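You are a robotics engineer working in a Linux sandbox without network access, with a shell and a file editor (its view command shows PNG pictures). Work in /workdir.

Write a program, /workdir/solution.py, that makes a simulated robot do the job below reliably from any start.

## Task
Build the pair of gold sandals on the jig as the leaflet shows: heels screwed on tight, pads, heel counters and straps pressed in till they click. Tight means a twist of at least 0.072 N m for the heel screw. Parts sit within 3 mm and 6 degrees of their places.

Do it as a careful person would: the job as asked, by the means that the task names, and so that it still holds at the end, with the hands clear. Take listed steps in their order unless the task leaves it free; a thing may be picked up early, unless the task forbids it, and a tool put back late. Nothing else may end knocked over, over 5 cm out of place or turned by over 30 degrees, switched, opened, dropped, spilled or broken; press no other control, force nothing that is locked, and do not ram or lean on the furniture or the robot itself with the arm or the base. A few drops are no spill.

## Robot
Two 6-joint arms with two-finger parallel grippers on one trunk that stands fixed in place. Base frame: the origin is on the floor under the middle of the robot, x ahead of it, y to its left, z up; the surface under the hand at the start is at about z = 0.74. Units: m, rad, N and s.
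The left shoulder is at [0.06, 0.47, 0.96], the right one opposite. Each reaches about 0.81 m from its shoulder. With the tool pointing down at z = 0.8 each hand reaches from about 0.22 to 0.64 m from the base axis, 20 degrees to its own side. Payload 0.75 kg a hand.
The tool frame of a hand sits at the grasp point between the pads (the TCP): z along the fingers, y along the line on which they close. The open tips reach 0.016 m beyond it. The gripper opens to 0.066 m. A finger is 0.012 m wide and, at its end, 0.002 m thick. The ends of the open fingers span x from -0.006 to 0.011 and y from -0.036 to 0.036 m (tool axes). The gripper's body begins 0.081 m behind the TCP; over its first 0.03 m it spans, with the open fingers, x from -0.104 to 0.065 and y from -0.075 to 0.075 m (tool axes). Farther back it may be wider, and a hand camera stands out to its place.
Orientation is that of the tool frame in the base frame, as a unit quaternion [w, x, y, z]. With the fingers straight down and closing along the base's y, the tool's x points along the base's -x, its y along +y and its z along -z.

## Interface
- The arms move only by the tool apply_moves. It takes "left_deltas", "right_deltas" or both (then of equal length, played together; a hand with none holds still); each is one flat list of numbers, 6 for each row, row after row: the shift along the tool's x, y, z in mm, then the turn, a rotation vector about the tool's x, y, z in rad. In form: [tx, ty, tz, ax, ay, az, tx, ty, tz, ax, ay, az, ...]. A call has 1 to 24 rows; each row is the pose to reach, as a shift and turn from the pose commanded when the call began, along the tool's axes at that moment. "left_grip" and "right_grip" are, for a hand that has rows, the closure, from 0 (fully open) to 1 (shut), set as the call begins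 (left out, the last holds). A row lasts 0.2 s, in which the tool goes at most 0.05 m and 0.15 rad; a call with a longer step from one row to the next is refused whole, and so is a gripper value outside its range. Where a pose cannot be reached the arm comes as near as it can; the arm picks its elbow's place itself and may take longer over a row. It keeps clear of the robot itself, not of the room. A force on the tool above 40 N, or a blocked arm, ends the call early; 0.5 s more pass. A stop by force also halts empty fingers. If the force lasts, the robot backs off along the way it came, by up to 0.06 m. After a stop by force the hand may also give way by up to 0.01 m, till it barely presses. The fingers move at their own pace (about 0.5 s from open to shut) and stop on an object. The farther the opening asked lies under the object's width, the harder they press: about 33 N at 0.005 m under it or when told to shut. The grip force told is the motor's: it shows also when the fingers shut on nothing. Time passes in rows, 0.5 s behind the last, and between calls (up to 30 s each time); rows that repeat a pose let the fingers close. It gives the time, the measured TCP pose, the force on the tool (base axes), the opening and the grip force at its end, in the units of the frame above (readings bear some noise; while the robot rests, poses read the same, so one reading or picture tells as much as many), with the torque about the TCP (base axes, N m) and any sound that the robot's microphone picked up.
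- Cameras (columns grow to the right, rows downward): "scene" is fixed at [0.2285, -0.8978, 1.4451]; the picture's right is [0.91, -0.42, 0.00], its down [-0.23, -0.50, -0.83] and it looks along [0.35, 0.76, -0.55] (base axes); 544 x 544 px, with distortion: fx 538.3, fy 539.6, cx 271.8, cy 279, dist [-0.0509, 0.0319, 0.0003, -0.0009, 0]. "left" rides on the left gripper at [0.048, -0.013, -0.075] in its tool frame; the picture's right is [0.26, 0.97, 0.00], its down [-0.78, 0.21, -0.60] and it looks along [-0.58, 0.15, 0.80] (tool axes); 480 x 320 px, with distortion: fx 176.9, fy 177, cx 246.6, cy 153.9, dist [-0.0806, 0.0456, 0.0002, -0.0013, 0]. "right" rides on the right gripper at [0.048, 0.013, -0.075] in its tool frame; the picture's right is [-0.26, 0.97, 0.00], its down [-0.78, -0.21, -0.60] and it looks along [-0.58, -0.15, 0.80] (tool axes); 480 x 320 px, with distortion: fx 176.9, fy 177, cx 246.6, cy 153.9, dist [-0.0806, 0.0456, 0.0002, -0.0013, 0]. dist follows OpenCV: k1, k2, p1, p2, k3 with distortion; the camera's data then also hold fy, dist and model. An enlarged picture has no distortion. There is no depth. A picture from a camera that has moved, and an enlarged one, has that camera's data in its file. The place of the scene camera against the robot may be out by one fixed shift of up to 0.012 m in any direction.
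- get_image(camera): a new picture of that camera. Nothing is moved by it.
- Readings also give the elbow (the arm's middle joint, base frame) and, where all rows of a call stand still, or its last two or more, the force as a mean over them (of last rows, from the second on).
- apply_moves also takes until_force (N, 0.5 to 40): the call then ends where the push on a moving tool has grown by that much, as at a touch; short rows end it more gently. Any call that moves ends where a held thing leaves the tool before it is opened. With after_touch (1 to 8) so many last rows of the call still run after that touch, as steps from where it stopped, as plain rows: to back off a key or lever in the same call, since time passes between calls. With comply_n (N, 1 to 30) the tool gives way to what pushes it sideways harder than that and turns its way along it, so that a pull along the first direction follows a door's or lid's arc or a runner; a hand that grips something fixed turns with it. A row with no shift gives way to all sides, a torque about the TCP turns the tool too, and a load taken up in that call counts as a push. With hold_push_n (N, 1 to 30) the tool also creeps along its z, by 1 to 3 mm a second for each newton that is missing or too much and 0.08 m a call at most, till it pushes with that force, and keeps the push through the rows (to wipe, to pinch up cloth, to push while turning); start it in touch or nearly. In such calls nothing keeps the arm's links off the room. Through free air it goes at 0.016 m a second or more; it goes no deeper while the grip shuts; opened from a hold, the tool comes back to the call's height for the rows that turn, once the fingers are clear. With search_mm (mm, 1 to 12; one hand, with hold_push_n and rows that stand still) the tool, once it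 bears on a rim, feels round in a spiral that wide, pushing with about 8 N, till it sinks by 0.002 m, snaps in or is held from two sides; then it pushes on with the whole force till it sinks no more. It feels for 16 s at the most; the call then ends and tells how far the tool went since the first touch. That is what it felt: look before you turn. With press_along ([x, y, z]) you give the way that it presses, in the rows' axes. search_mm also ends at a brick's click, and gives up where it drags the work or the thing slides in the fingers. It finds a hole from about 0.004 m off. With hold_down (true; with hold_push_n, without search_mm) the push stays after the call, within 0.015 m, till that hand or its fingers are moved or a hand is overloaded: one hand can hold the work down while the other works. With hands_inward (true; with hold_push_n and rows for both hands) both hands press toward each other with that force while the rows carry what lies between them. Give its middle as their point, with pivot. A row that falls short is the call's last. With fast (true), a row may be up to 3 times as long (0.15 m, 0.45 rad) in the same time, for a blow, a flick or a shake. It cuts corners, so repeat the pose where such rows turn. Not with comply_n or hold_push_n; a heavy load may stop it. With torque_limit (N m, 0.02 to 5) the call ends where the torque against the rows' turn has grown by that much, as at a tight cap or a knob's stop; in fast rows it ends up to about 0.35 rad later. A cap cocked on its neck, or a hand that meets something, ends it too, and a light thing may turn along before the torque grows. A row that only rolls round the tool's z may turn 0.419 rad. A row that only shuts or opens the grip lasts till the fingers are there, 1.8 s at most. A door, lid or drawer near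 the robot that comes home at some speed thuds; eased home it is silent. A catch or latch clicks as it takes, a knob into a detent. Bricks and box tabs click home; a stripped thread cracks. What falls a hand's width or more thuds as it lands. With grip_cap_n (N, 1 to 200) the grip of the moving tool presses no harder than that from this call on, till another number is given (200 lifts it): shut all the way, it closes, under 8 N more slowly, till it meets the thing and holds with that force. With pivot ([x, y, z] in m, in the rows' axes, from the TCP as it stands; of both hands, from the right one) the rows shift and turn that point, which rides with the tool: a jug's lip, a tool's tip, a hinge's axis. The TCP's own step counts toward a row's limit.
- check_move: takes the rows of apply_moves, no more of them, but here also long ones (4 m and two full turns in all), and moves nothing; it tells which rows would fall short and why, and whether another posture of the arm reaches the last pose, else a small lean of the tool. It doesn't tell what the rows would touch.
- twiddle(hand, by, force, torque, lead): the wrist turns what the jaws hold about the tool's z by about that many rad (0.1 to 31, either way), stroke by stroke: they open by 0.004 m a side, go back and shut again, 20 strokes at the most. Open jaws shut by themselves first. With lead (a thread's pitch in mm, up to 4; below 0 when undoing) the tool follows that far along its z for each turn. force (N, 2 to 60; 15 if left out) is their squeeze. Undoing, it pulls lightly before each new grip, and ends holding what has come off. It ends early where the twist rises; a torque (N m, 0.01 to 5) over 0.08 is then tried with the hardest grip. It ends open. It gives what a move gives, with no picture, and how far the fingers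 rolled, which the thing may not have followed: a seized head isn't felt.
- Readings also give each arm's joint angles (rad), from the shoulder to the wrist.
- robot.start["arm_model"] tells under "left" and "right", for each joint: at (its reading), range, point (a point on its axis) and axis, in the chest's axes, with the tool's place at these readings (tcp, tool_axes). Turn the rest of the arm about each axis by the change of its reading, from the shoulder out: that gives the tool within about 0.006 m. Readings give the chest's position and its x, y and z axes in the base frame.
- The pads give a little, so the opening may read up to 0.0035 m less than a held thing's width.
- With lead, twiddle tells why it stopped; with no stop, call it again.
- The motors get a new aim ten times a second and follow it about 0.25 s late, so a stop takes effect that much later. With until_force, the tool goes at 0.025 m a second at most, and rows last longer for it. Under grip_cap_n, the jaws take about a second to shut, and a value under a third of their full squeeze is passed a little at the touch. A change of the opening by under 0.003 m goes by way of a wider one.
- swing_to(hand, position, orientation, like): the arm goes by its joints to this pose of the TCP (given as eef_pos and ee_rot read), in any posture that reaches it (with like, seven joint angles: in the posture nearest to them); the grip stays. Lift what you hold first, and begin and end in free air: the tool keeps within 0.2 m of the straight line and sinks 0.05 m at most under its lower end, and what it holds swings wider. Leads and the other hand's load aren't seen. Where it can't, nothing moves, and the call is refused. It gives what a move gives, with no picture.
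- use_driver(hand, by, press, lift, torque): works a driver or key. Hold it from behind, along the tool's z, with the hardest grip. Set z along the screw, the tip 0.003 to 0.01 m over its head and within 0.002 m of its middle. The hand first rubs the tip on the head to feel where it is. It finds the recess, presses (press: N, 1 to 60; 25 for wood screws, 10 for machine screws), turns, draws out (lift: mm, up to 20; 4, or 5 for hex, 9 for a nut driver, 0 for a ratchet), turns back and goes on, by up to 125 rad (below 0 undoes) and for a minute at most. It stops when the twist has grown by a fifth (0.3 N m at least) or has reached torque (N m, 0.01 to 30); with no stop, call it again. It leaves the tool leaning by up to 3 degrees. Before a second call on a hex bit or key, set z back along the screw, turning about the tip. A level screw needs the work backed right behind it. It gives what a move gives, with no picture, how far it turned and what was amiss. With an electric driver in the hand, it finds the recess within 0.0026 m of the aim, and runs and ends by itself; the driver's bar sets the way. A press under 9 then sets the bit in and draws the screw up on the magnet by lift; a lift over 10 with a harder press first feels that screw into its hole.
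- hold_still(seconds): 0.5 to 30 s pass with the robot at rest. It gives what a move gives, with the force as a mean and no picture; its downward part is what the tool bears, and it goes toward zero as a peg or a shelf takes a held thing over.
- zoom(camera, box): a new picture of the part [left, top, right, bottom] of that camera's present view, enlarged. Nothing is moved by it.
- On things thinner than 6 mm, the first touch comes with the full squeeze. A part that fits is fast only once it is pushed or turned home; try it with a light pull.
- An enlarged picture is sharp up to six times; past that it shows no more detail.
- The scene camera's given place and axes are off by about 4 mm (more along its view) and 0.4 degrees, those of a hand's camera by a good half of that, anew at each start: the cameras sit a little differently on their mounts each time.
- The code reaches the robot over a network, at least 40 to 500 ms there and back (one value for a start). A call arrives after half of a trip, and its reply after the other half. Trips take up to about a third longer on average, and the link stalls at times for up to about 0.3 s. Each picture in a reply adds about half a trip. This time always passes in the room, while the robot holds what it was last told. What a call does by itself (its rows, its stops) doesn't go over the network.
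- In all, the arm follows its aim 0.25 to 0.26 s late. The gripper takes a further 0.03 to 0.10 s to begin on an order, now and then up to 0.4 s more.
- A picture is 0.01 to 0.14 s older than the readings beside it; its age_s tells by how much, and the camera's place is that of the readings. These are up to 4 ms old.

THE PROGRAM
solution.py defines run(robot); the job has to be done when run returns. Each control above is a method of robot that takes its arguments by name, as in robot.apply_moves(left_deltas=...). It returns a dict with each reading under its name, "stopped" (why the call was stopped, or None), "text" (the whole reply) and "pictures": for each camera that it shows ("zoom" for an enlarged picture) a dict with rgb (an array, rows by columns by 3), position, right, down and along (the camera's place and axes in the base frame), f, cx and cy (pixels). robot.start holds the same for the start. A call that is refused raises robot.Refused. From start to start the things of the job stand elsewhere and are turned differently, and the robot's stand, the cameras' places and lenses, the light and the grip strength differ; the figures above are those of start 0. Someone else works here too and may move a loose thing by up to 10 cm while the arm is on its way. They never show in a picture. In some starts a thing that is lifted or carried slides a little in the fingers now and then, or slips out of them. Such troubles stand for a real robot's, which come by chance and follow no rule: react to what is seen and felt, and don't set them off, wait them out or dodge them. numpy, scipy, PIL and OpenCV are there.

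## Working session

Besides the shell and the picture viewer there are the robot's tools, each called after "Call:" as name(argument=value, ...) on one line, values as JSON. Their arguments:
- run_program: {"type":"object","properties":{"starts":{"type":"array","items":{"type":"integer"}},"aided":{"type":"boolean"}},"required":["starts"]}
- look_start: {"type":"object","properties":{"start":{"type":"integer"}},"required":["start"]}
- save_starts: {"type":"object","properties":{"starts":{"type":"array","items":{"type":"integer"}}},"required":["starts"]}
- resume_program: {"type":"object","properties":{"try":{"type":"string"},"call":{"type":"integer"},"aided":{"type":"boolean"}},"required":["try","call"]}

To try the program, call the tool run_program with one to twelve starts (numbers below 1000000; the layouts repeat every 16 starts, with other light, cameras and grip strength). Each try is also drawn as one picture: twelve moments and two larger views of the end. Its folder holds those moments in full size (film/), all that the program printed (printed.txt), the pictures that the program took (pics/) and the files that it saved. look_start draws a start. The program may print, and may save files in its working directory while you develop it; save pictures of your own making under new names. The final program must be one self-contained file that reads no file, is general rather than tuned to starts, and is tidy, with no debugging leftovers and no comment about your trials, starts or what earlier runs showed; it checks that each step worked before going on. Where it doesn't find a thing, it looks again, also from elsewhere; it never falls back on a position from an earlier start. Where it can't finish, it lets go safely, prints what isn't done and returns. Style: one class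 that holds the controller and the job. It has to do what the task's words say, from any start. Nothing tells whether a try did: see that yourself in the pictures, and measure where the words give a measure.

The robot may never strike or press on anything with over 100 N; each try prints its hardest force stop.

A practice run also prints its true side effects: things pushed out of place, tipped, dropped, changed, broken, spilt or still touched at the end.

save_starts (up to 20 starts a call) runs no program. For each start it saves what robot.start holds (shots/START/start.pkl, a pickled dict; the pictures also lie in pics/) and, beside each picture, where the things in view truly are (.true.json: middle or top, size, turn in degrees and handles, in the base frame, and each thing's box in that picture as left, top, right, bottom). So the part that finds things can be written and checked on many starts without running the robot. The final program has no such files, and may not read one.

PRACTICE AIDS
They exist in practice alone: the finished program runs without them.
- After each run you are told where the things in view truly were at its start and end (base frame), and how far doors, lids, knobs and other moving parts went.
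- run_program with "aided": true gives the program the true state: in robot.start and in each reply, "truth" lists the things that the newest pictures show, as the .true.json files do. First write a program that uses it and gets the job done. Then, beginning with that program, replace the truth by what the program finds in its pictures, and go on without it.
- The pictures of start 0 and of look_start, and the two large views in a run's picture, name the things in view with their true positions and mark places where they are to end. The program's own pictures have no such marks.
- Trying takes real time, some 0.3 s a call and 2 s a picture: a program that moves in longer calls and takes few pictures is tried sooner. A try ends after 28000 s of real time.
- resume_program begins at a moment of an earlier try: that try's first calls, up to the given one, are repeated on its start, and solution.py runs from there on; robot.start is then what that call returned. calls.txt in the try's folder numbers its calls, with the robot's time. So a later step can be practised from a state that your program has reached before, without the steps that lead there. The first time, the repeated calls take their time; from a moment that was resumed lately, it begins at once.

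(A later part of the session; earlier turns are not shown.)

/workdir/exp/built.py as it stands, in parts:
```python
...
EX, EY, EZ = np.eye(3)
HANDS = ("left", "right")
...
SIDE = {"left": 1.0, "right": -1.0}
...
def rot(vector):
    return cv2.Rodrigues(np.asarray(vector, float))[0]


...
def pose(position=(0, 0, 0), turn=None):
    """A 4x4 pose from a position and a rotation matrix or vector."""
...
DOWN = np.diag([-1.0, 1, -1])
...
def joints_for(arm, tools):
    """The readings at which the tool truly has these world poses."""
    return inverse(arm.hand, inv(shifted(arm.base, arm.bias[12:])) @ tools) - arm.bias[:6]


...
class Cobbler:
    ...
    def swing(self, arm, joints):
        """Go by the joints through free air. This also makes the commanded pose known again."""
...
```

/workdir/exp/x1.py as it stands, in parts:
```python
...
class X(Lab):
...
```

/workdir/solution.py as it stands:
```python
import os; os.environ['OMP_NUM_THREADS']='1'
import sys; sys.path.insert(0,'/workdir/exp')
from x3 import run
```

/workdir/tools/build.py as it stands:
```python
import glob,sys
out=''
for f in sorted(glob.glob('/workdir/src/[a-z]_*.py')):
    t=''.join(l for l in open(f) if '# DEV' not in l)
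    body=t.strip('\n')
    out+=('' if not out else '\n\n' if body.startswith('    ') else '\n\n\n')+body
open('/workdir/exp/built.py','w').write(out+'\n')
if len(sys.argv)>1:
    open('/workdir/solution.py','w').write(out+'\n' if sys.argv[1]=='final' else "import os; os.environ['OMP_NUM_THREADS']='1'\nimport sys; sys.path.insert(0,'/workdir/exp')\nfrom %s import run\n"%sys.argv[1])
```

View /workdir/tmp/a.png

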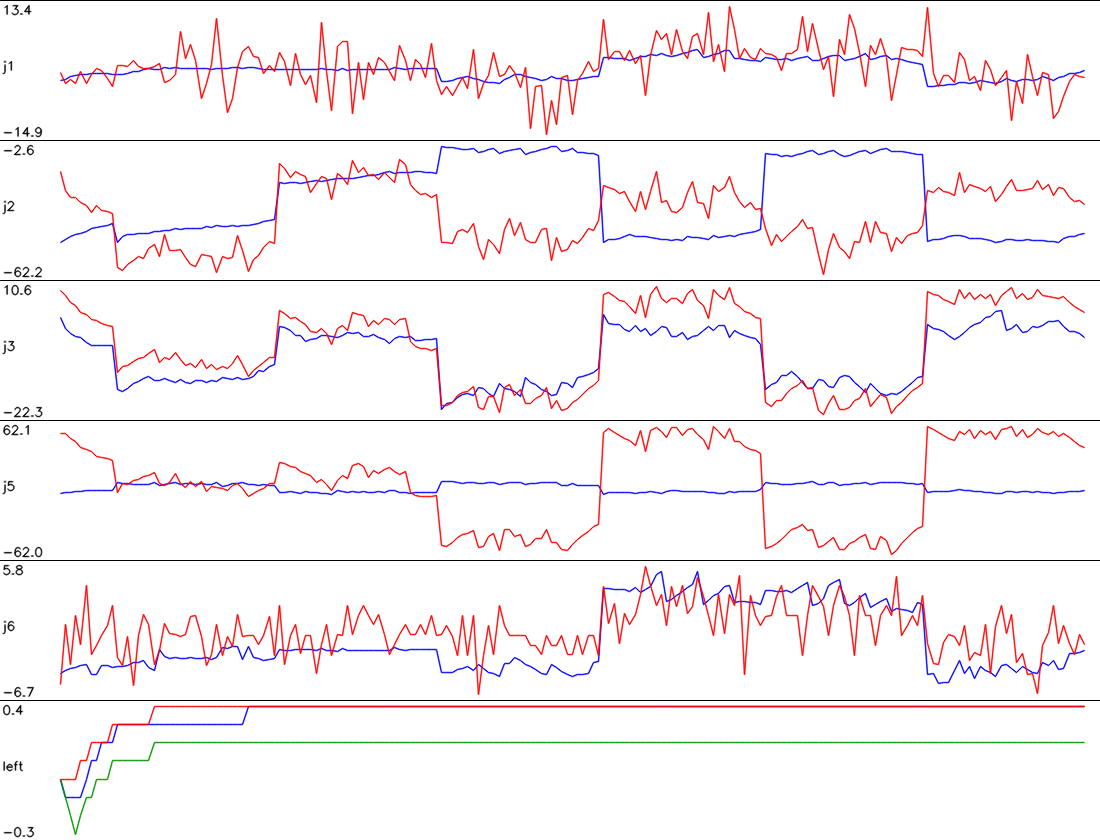

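```bash
cd /workdir && cat > exp/x3.py <<'E'
from x1 import *
def run(robot):
    s=X(robot); np.set_printoptions(precision=2)
    for step,n,still,opt in((1,1,0,{}),(1,5,0,{}),(3,1,0,{}),(3,6,0,{}),(8,1,0,{}),(8,8,0,{}),(8,1,7,{}),(3,1,0,dict(until_force=20))):
        for h in HANDS: s.swing(s.arms[h],joints_for(s.arms[h],pose((.4,.15*SIDE[h],1.02),DOWN)))
        d=[v for k in range(8) for v in(0,0,5*k+5,0,0,0)]; robot.apply_moves(left_deltas=d,right_deltas=d); P=[]
        for i in range(12):
            d=[v for k in range(n+still) for v in(0,0,step*min(k+1,n)/n,0,0,0)]; r=robot.apply_moves(left_deltas=d,right_deltas=d,**opt)
            P.append([rot(EZ*SIDE[h]*.755)@r[h+'_eef_pos']*1e3+EZ*step*i for h in HANDS])
        P=np.reshape(P,(-1,6))[1:]; print(step,n,still,opt,'sd',P.std(0),'diff',np.diff(P,axis=0).std(0),(P[:,0]-P[:,0].mean()).round(1))
E
python tools/build.py x3
```

```text
(no output)
```

Call:
run_program(starts=[7], aided=true)

```text
start 7: the program ran to its end; ended at 163 s after 120 calls; force stops 0; side effects: none; picture: runs/015_start7/film.png
truly, at the start (base frame, m): block heel middle [0.716, 0.207, 0.765], turned -155.0 degrees; left sandal sole middle [0.455, 0.07, 0.775], turned -90.0 degrees; block heel middle [0.394, 0.42, 0.765], turned 56.0 degrees; right sandal sole middle [0.455, -0.29, 0.775], turned -90.0 degrees; heel pad middle [0.315, 0.175, 0.761], turned -90.0 degrees; heel counter middle [0.648, 0.164, 0.761], turned -109.0 degrees; wide strap middle [0.327, 0.292, 0.773], turned -157.0 degrees; bow strap middle [0.346, 0.233, 0.769], turned 157.0 degrees; heel pad middle [0.315, -0.395, 0.761], turned -90.0 degrees; heel counter middle [0.293, -0.317, 0.77], turned 88.0 degrees; wide strap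 middle [0.635, -0.441, 0.751], turned -103.0 degrees; bow strap middle [0.488, -0.417, 0.77], turned 57.0 degrees; sandal jig middle [0.455, -0.11, 0.756], turned -90.0 degrees; sandal kit board middle [0.44, -0.11, 0.767], turned -90.0 degrees
truly, at the end (base frame, m): block heel middle [0.716, 0.207, 0.765], turned -155.0 degrees; left sandal sole middle [0.455, 0.07, 0.775], turned -90.0 degrees; block heel middle [0.394, 0.42, 0.765], turned 56.0 degrees; right sandal sole middle [0.455, -0.29, 0.775], turned -90.0 degrees; heel screw middle [0.59, 0.277, 0.758], turned 160.0 degrees; heel pad middle [0.315, 0.175, 0.761], turned -90.0 degrees; heel counter middle [0.648, 0.164, 0.761], turned -109.0 degrees; wide strap middle [0.327, 0.292, 0.773], turned -157.0 degrees; bow strap middle [0.346, 0.233, 0.769], turned 157.0 degrees; heel screw middle [0.533, 0.414, 0.749], turned -156.0 degrees; heel pad middle [0.315, -0.395, 0.761], turned -90.0 degrees; heel counter middle [0.293, -0.317, 0.77], turned 88.0 degrees; wide strap middle [0.635, -0.441, 0.751], turned -103.0 degrees; bow strap middle [0.488, -0.417, 0.77], turned 57.0 degrees; sandal jig middle [0.455, -0.11, 0.756], turned -90.0 degrees; sandal kit board middle [0.44, -0.11, 0.767], turned -90.0 degrees
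1 1 0 {} sd [0.14 0.2  0.75 0.43 0.07 0.8 ] diff [0.1  0.15 0.69 0.53 0.1  1.07] [-0.3 -0.1  0.   0.1  0.  -0.  -0.1  0.1  0.1  0.1  0.2]
1 5 0 {} sd [0.29 0.11 0.61 0.23 0.1  0.46] diff [0.43 0.11 0.5  0.22 0.06 0.46] [-0.1 -0.2  0.2  0.3 -0.  -0.6 -0.   0.3  0.3 -0.4  0.2]
3 1 0 {} sd [0.62 0.08 2.04 0.38 0.13 1.76] diff [0.44 0.12 0.86 0.31 0.19 0.46] [-0.8 -0.4 -0.7 -0.4 -0.4 -0.2  0.   0.4  1.   0.2  1.1]
3 6 0 {} sd [0.48 0.09 2.68 0.4  0.2  3.11] diff [0.66 0.11 1.08 0.54 0.11 0.59] [-0.7  0.1  0.2 -0.3  0.4  0.9  0.3 -0.4 -0.4  0.5 -0.6]
8 1 0 {} sd [0.87 0.11 2.64 1.   0.27 2.37] diff [0.67 0.09 1.54 0.46 0.31 1.44] [-1.8 -0.5 -1.2  0.1 -0.4  0.2  0.4  0.9  0.5  0.7  1.2]
8 8 0 {} sd [0.63 0.12 2.18 0.82 0.28 2.83] diff [0.42 0.08 1.24 0.65 0.1  1.22] [-1.1 -0.7 -0.6 -0.  -0.4  0.2  0.3  0.1  0.8  0.3  1. ]
8 1 7 {} sd [0.61 0.1  2.03 1.28 0.13 2.43] diff [0.75 0.13 1.52 0.49 0.12 1.44] [-0.8 -0.5  0.5 -0.3 -0.3  0.8  1.   0.2 -0.8 -0.5  0.7]
3 1 0 {'until_force': 20} sd [0.4  0.1  3.09 0.43 0.08 3.14] diff [0.42 0.12 1.17 0.52 0.1  0.79] [ 0.3 -0.  -0.5 -0.  -0.  -0.8 -0.5  0.2  0.5  0.2  0.6]
```

```bash
cd /workdir; ls; wc -l src/*.py exp/*.py tools/*.py
```

```text
exp
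pics
runs
shots
solution.py
src
start0
tmp
tools
    77 src/a_geom.py
   165 src/b_mesh.py
   191 src/c_models.py
   264 src/d_vision.py
   126 src/e_arm.py
   156 src/f_plan.py
   182 src/j_core.py
    84 src/k_see.py
    19 src/l_job.py
  1258 exp/built.py
    87 exp/collect.py
    89 exp/dev.py
    29 exp/ident.py
    35 exp/ident2.py
    15 exp/ident3.py
    36 exp/kcal.py
    15 exp/kcal2.py
    33 exp/kin0.py
    55 exp/lab.py
     7 exp/lg.py
    76 exp/m_board.py
    31 exp/m_board2.py
    56 exp/m_board3.py
    29 exp/m_fing.py
    87 exp/m_parts.py
    20 exp/ortho.py
    10 exp/pixc.py
    10 exp/see6.py
     9 exp/see6b.py
     6 exp/t.py
    63 exp/x1.py
    18 exp/x2.py
    10 exp/x3.py
    16 exp/x_step.py
     9 tools/build.py
    12 tools/mont.py
  3385 total
```

```bash
cd /workdir; cat src/a_geom.py src/b_mesh.py src/c_models.py
```

```text
import itertools
import math
from types import SimpleNamespace as Record

import cv2
import numpy as np
from scipy import ndimage
from scipy.interpolate import CubicSpline, PchipInterpolator
from scipy.spatial import ConvexHull, cKDTree
from scipy.spatial.transform import Rotation

MM = 1e-3
DEG = math.pi / 180
EX, EY, EZ = np.eye(3)
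HANDS = ("left", "right")
OTHER = {"left": "right", "right": "left"}
SIDE = {"left": 1.0, "right": -1.0}


# ---------------------------------------------------------------- poses

def unit(v):
    v = np.asarray(v, float)
    return v / (np.linalg.norm(v, axis=-1, keepdims=True) + 1e-12)


def rot(vector):
    return cv2.Rodrigues(np.asarray(vector, float))[0]


def rotvec(matrix):
    return Rotation.from_matrix(matrix[:3, :3]).as_rotvec()


def pose(position=(0, 0, 0), turn=None):
    """A 4x4 pose from a position and a rotation matrix or vector."""
    out = np.eye(4)
    out[:3, 3] = position
    if turn is not None:
        turn = np.asarray(turn, float)
        out[:3, :3] = turn if turn.ndim == 2 else rot(turn)
    return out


def inv(frame):
    return pose(-frame[:3, :3].T @ frame[:3, 3], frame[:3, :3].T)


def apply(frame, points):
    return np.asarray(points, float) @ frame[:3, :3].T + frame[:3, 3]


def shifted(frame, shift):
    return pose(frame[:3, 3] + shift, frame[:3, :3])


def nudged(frame, step):
    """The frame shifted and turned about its own origin, both in world axes."""
    return pose(frame[:3, 3] + step[:3], rot(step[3:]) @ frame[:3, :3])


def offset(frame, origin):
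    """The step for nudged() that takes origin to frame."""
    return np.r_[frame[:3, 3] - origin[:3, 3], rotvec(frame[:3, :3] @ origin[:3, :3].T)]


def apart(a, b):
    step = offset(a, b)
    return np.linalg.norm(step[:3]), np.linalg.norm(step[3:])


def skew(v):
    return np.array([[0, -v[2], v[1]], [v[2], 0, -v[0]], [-v[1], v[0], 0]])


def wrap(angle):
    return (angle + math.pi) % (2 * math.pi) - math.pi
from a_geom import *  # DEV


# ---------------------------------------------------------------- meshes

(TABLE, MAT, JIG, WHITE, WOOD, CREAM, GOLD, TAN, BRASS, PINK, STEEL, HOLE, BROWN, RED, BLACK,
 ANY) = range(16)


def loft(rings, paint, caps=None, crease=40):
    """A skin of quads over rings of points (mm).

    paint is one colour, or one for each band, or for each band and place round the ring.
    caps gives the colours of the two ends; None leaves an end open.
    """
    rings = np.asarray(rings, float)
    count, size = rings.shape[:2]
    index = np.arange(count * size).reshape(count, size)
    after = np.roll(index, -1, 1)
    faces = [np.stack([index[:-1], after[:-1], after[1:], index[1:]], -1).reshape(-1, 4)]
    paint = np.asarray(paint)
    paint = np.broadcast_to(paint[:, None] if paint.ndim == 1 else paint, (count - 1, size))
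    paints = [paint.ravel()]
    k = np.arange((size - 1) // 2)
    strips = np.stack([k, k + 1, size - 2 - k, size - 1 - k], -1)
    lids = [index[0][strips][:, ::-1], index[-1][strips]]
    points = rings.reshape(-1, 3) * MM
    whole = points[np.vstack(faces + lids)]
    volume = np.sum(whole[:, 0] * np.cross(whole[:, 2] - whole[:, 0], whole[:, 3] - whole[:, 1]))
    for lid, colour in zip(lids, caps or (paint[0, 0], paint[-1, 0])):
        if colour is not None:
            faces.append(lid)
            paints.append(np.full(len(lid), colour))
    faces = np.vstack(faces)
    return Record(points=points, faces=faces[:, ::-1] if volume < -1e-15 else faces,
                  paint=np.concatenate(paints), crease=crease)


def level(outline, z):
    return np.c_[outline, np.broadcast_to(z, len(outline))]


def circle(x, y, radius, sides=16):
    angle = np.arange(sides) * 2 * math.pi / sides
    radius = radius * 2 / (1 + math.cos(math.pi / sides))
    return np.c_[x + radius * np.cos(angle), y + radius * np.sin(angle)]


def rounded(x, y, length, width, radius, steps=4):
    """The outline of a rectangle with round corners."""
    corners = []
    for k, (sx, sy) in enumerate(((1, 1), (-1, 1), (-1, -1), (1, -1))):
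        angle = (k + (np.linspace(0, 1, steps) if steps > 1 else np.array([.5]))) * math.pi / 2
        corners.append(np.c_[x + sx * (length / 2 - radius) + radius * np.cos(angle),
                             y + sy * (width / 2 - radius) + radius * np.sin(angle)])
    return np.vstack(corners)


def slab(outline, low, high, paint, top=None):
    return loft([level(outline, low), level(outline, high)], paint,
                (paint, paint if top is None else top))


def box(low, high, paint):
    (x0, y0, z0), (x1, y1, z1) = low, high
    return slab([(x0, y0), (x1, y0), (x1, y1), (x0, y1)], z0, z1, paint)


def turned(x, y, profile, paint, sides=16, crease=40):
    """A round piece from (radius, height) pairs."""
    return loft([level(circle(x, y, r, sides), z) for r, z in profile], paint, crease=crease)


def hole(x, y, z, radius):
    return loft([level(circle(x, y, radius), z + 0.05)], HOLE, (None, HOLE))


def mesh(*pieces):
    """Pieces joined into one shape, with the edges that can show in a picture."""
    starts = np.cumsum([0] + [len(p.points) for p in pieces])
    points = np.vstack([p.points for p in pieces])
    faces = np.vstack([p.faces + s for p, s in zip(pieces, starts)])
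    paint = np.concatenate([p.paint for p in pieces]).astype(int)
    crease = np.concatenate([np.full(len(p.faces), p.crease * DEG) for p in pieces])
    quads = points[faces]
    span = np.cross(quads[:, 2] - quads[:, 0], quads[:, 3] - quads[:, 1])
    area = np.linalg.norm(span, axis=1) / 2
    normals = span / (2 * area[:, None] + 1e-18)
    sides = {}
    for f, quad in enumerate(faces.tolist()):
        for a, b in zip(quad, quad[1:] + quad[:1]):
            if a != b:
                sides.setdefault((min(a, b), max(a, b)), []).append(f)
    ends = np.array(list(sides))
    pair = np.array([(f[0], f[-1]) for f in sides.values()])
    one, two = pair.T
    sharp = ((one == two) | (paint[one] != paint[two])
             | (np.sum(normals[one] * normals[two], 1) < np.cos(crease[one])))
    middle = (points.min(0) + points.max(0)) / 2
    bounds = np.cumsum([0] + [len(p.faces) for p in pieces])
    chunks = [np.arange(a, min(a + 96, b)) for first, b in zip(bounds, bounds[1:])
              for a in range(first, b, 96)]
    centres = np.array([quads[c].reshape(-1, 3).mean(0) for c in chunks])
    radii = np.array([np.linalg.norm(quads[c] - m, axis=2).max() for c, m in zip(chunks, centres)])
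    return Record(points=points, faces=faces, quads=quads, paint=paint, normals=normals, area=area,
                  planes=np.sum(normals * quads.mean(1), 1), ends=ends, pair=pair, sharp=sharp,
                  middle=middle, radius=np.linalg.norm(points - middle, axis=1).max(),
                  chunks=chunks, centres=centres, radii=radii, tree=None,
                  boxes=np.array([(p.points.min(0), p.points.max(0)) for p in pieces]))


def scatter(shape, count):
    """Points spread evenly over a shape, and the face of each."""
    k = np.arange(count) + 0.5
    face = np.searchsorted(np.cumsum(shape.area), k * shape.area.sum() / count)
    s, t = (k * 0.7548777 % 1)[:, None], (k * 0.5698403 % 1)[:, None]
    a, b, c, d = shape.quads[face].transpose(1, 0, 2)
    return (a + (b - a) * s) * (1 - t) + (d + (c - d) * s) * t, face


def node(local, parent=None, shape=None, **more):
    """A frame that rides on its parent; with a shape it is a body."""
    return Record(local=np.array(local, float), parent=parent, shape=shape, **more)


def world(frame):
    return frame.local if frame.parent is None else world(frame.parent) @ frame.local


def lineage(frame):
    return [] if frame is None else [frame] + lineage(frame.parent)


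def among(thing, things):
    return any(thing is other for other in things)


def cast(eye, rays, bodies):
    """For unit rays from one eye: distance to the first body, its paint there and its number."""
    depth = np.full(len(rays), np.inf)
    paint = np.full(len(rays), ANY)
    which = np.full(len(rays), -1)
    for number, body in enumerate(bodies):
        shape, frame = body.shape, world(body)
        origin, local = apply(inv(frame), eye), rays @ frame[:3, :3]
        centres = shape.centres - origin
        clear = np.sum(centres ** 2, 1) - shape.radii ** 2
        near = centres @ local.T > np.where(clear > 0, np.sqrt(np.abs(clear)), -np.inf)[:, None]
        if not near.any():
            continue
        height = shape.planes - shape.normals @ origin
        corners = shape.quads - origin
        walls = np.cross(corners, np.roll(corners, -1, 1))
        for c in np.flatnonzero(near.any(1)):
            faces, some = shape.chunks[c], np.flatnonzero(near[c])
            faces = faces[height[faces] < 0]
            inside = walls[faces].reshape(-1, 3) @ local[some].T <= 1e-12
            f, r = np.nonzero(inside.reshape(len(faces), 4, len(some)).all(1))
            f, r = faces[f], some[r]
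            reach = height[f] / np.minimum(np.sum(shape.normals[f] * local[r], 1), -1e-9)
            order = np.argsort(-reach)
            order = order[reach[order] < depth[r[order]]]
            depth[r[order]], paint[r[order]] = reach[order], shape.paint[f[order]]
            which[r[order]] = number
    return depth, paint, which
from b_mesh import *  # DEV


# ---------------------------------------------------------------- the kit's shapes (mm)
# The world frame lies on the table under the middle of the board: x towards the toes, z up.

MAT_TOP, JIG_TOP, SOCKET_TOP = 9.0, 17.0, 22.8
SOCKET_X, SOCKET_Y = -76.0, 55.0
HEEL_TOP, SEAT_TOP, TOE_TOP = 45.0, 53.0, 8.0
SOLE_HOLES = {"screw": (0, 0), "dowel": (14, 0), "counter": (7, 20.5), "wide": (124, 30.5),
              "bow": (168, 24.5)}


def table_shape():
    return mesh(box((-200, -570, -30), (500, 1500, 0), TABLE))


def board_shape():
    pieces = [slab(rounded(0, 0, 339.4, 839.2, 0, 1), 0, MAT_TOP, BROWN, MAT)]
    holders = [(-30, 375, 18, 67, -30, 24.5)]
    for side in (1, -1):
        holders += [(120, side * 285, 18, 67, 120, 24.5), (40, side * 285, 18, 79, 40, 30.5),
                    (-49, side * 285, 46, 59, -35, 20.5)]
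        pieces.append(slab(rounded(-76, side * 180, 28.5, 27.5, 2, 3), MAT_TOP, 54, BROWN, WOOD))
        pieces.append(slab(circle(-125, side * 285, 9.8), MAT_TOP, 17, BROWN, WOOD))
    for x, y, length, width, hole_x, hole_y in holders:
        pieces.append(slab(rounded(x, y, length, width, 3.4), MAT_TOP, 16.85, BROWN, WOOD))
        pieces += [hole(hole_x, y + side * hole_y, 16.9, 2.85) for side in (1, -1)]
    return mesh(*pieces)


def jig_shape():
    rings = [level(rounded(15, 0, 270 - 2 * inset, 216 - 2 * inset, 2.5 - inset, 3), z)
             for inset, z in ((0, MAT_TOP), (0, 15), (0.6, 16.4), (2, JIG_TOP))]
    pieces = [loft(rings, JIG, crease=80)]
    spokes = circle(0, 0, 1, 32)
    square = spokes / np.abs(spokes).max(1)[:, None] * 26.8
    pocket = np.minimum(spokes * 18.65, (16.1, np.inf))
    for side in (1, -1):
        middle = (SOCKET_X, side * SOCKET_Y)
        rings = [level(square + middle, JIG_TOP), level(square + middle, SOCKET_TOP),
                 level(pocket + middle, SOCKET_TOP), level(pocket + middle, JIG_TOP)]
        pieces.append(loft(rings, [ANY, WHITE, ANY], (None, None)))
        pieces += [turned(70, side * y, [(3.3, JIG_TOP), (3.3, 21.6), (2.6, 23.4), (1.3, 24.5)],
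                          WHITE, 12, 80) for y in (14.2, 95.8)]
    return mesh(*pieces)


def sole_profile():
    """The sole's inner edge, outer edge and underside along its length, from the screw hole."""
    length = np.array([0, 1, 4, 10, 20, 35, 50, 65, 80, 95, 110, 125, 140, 155, 170, 185, 200, 215,
                       228, 236, 239.3, 240])
    inner = [-1.2, -6.3, -14.1, -20, -24.8, -26.8, -26.35, -25.2, -20.3, -18.25, -23.2, -31.1, -35.75,
             -37, -35.7, -34.15, -30.8, -26.1, -23.3, -17.8, -14, -12]
    outer = [1.2, 6.3, 14.1, 20, 24.8, 26.8, 26.35, 26.6, 28.3, 30.3, 31.9, 33.9, 35.7, 37, 35.7,
             34.15, 30.8, 22.4, 10, -0.9, -7.4, -9.1]
    edges = CubicSpline(np.arccos(1 - length / 120), np.c_[inner, outer])
    under = PchipInterpolator(np.array([0, 50, 60, 75, 90, 105, 120, 135, 150, 240]) - 29,
                              [45, 45, 44.4, 38, 27.2, 15.3, 5.4, 0.3, 0, 0])
    return lambda x: edges(np.arccos(1 - (x + 29) / 120)), under


def sole_shape(side):
    edges, under = sole_profile()
    x = np.r_[0.15, 1.2, 3.3, 6.5, 11, 17, 24, 32, np.arange(42, 213, 8.5), 220, 227, 232, 236, 238.5,
              239.8] - 29
    rim = np.r_[np.c_[x, edges(x)[:, 0]], np.c_[x, edges(x)[:, 1]][::-1]]
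    inward = unit(unit(np.roll(rim, -1, 0) - rim) + unit(rim - np.roll(rim, 1, 0))) @ [[0, 1], [-1, 0]]
    welt = np.interp(rim[:, 0] + 29, [0, 10, 30, 200, 230, 240], [0.2, 2.8, 3.7, 5.4, 0.5, 0.1])
    rings = []
    for inset, z in ((0.8, 0), (0, 6.6), (welt[:, None], 8)):
        ring = rim + inward * inset
        rings.append(level(ring * (1, side), under(ring[:, 0]) + z))
    holes = {(x, sign * y) for x, y in SOLE_HOLES.values() for sign in (1, -1)}
    return mesh(loft(rings, GOLD, (GOLD, CREAM), 85),
                *(hole(x, y, float(under(x)) + 8, 2.56) for x, y in sorted(holes)))


def heel_shape():
    angle = np.linspace(0.558, 2 * math.pi - 0.558, 30)
    spokes = np.c_[np.cos(angle), np.sin(angle)]
    profile = ((18, 0), (18, 4.1), (17.75, 11), (18.4, 18), (20.35, 25), (21.85, 32), (22.95, 39),
               (24, HEEL_TOP))
    body = loft([level(spokes * r, z) for r, z in profile], [WOOD] + [GOLD] * 6, (TAN, TAN), 50)
    dowel = turned(14, 0, [(2.45, HEEL_TOP), (2.45, 48.4), (1.45, 50)], STEEL, 12, 70)
    return mesh(body, dowel, hole(0, 0, HEEL_TOP, 2.6))


def screw_shape():
    profile = [(1.7, -15), (2.4, -14), (2.4, 0), (4.5, 0), (4.5, 2.8), (3.6, 4)]
    return mesh(turned(0, 0, profile, STEEL, 16, 70))


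def pad_shape():
    return mesh(turned(0, 0, [(14.5, 0), (14.5, 5.4)], WHITE, 32))


def pegs(x, y):
    profile = [(1.45, -6.4), (2.38, -4.8), (2.38, 0), (3.83, 0), (3.83, 4.55)]
    return [turned(x, side * y, profile, BRASS, 12, 60) for side in (1, -1)]


def mirrored(values, knots=None):
    """An even spline over -1..1 through values given from the middle outwards."""
    knots = np.linspace(0, 1, len(values)) if knots is None else np.array(knots)
    return CubicSpline(np.r_[-knots[:0:-1], knots], np.r_[values[:0:-1], values])


def counter_wall(along, up):
    """A point on the counter's outside: along runs -1..1 round the heel, up runs 0..1."""
    top = mirrored([42, 40, 35, 29.4, 24.5, 16.3], [0, 0.25, 0.5, 0.7, 0.85, 1])(along)
    radius = mirrored([27.4, 26.1, 25.25, 27], [0, 0.4, 0.75, 1])(along) + 6 * up * (1 - up) + 0.7 * up
    angle = math.pi + along * 117.4 * DEG
    return np.stack([radius * np.cos(angle), radius * np.sin(angle), top * up], -1)


def counter_shape():
    outside = counter_wall(np.linspace(-1, 1, 25)[:, None], np.linspace(0, 1, 5))
    inside = outside - 3.05 * unit(outside * (1, 1, 0))
    wall = loft(np.hstack([outside, inside[:, ::-1]]), [[GOLD] * 5 + [TAN] * 4 + [GOLD]], (GOLD, GOLD))
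    return mesh(wall, *pegs(*SOLE_HOLES["counter"]))


ARCHES = {"wide": ([40.56, 41.06, 40.98, 39.42, 37.0, 34.94, 34.09], [11.06, 10.35, 8.3, 6.62]),
          "bow": ([24.7, 25.3, 26.65, 28.0, 28.7, 28.5, 28.0], [7.0, 6.77, 5.59, 4.14])}


def arch(kind, along):
    """Points on a strap's outside from foot (-1) to foot (1), their normals, and its half width."""
    radii, widths = (mirrored(values) for values in ARCHES[kind])
    angle = along * math.pi / 2
    spoke = np.outer(np.sin(angle), EY) + np.outer(np.cos(angle), EZ)
    radius, slope = radii(along)[:, None], radii(along, 1)[:, None] * 2 / math.pi
    return spoke * radius + EZ, unit(spoke * radius - np.cross(spoke, EX) * slope), widths(along)


def strap_shape(kind):
    outside, normal, width = arch(kind, np.linspace(-1, 1, 25))
    inside, half = outside - 3.2 * normal, np.outer(width, EX)
    rings = np.stack([outside + half, outside - half, inside - half, inside + half], 1)
    pieces = [loft(rings, [[GOLD, GOLD, TAN, GOLD]], (GOLD, GOLD))] + pegs(0, SOLE_HOLES[kind][1])
    if kind == "bow":
        u, v = circle(0, 0, 1, 12).T
        loop = ((2.5, 3.1, 1.0, 29.6), (7, 6.1, 3.3, 29), (12, 8.7, 4.4, 28.3), (17, 10.55, 4.4, 27.6),
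                (21.5, 10.4, 2.6, 26.65), (23, 7.55, 1.5, 26))
        pieces += [loft([np.c_[u * wide, side * y * (1 - 0.04 * u * u), z + v * thick]
                         for y, wide, thick, z in loop], PINK, crease=85) for side in (1, -1)]
        knot = ((-3.5, 0.7), (-1.9, 1), (1.9, 1), (3.5, 0.7))
        pieces.append(loft([np.c_[u * 5.1 * size, y + 0 * u, 29.6 + v * 4.9 * size] for y, size in knot],
                           PINK, crease=85))
    return mesh(*pieces)


# Along a finger, from its tip: z, least and greatest x, inner and outer face beyond the opening.
FINGER = np.array([(16.2, -2.2, 8.2, 0, 2.5), (-17.6, -13, 14.7, 3, 15.5), (-36, -19, 21, 4.3, 23),
                   (-42, -21, 27, 4.8, 27), (-50, -23, 30, 5.5, 29), (-57, -20, 25, 6, 29),
                   (-81, -20, 25, 6, 29)])


def finger_shape(side, sections=FINGER, caps=None):
    rings = [level([(x0, side * inner), (x1, side * inner), (x1, side * outer), (x0, side * outer)], z)
             for z, x0, x1, inner, outer in sections]
    return mesh(loft(rings, BLACK, caps))


def palm_shape():
    return mesh(box((-22, -70, -125), (25, 70, -83), BLACK), box((-104, -21, -125), (-22, 21, -83), BLACK),
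                box((-30, -30, -215), (30, 30, -125), BLACK))


def lens_shape():
    return mesh(box((-14, -14, -28), (14, 14, -1), BLACK))


def link_shape():
    return mesh(box((-25, -25, -20), (25, 25, 320), BLACK))


def driver_shape():
    """The screwdriver, lying along x."""
    profile = ((9, -102), (15, -96), (16, -84), (15.5, -45), (13, -15), (13.5, -2), (9, 6))
    handle = turned(0, 0, profile, [RED, RED, BLACK, BLACK, RED, RED])
    shaft = turned(0, 0, [(3, 6), (3, 102)], STEEL, 8)
    for piece in (handle, shaft):
        piece.points = np.roll(piece.points, 1, 1)
    return mesh(handle, shaft)


def leaflet_shape():
    """The space left to the leaflet, from the middle of its lower edge: z runs up the sheet."""
    return mesh(box((0, -240, 0), (60, 240, 340), ANY))
```

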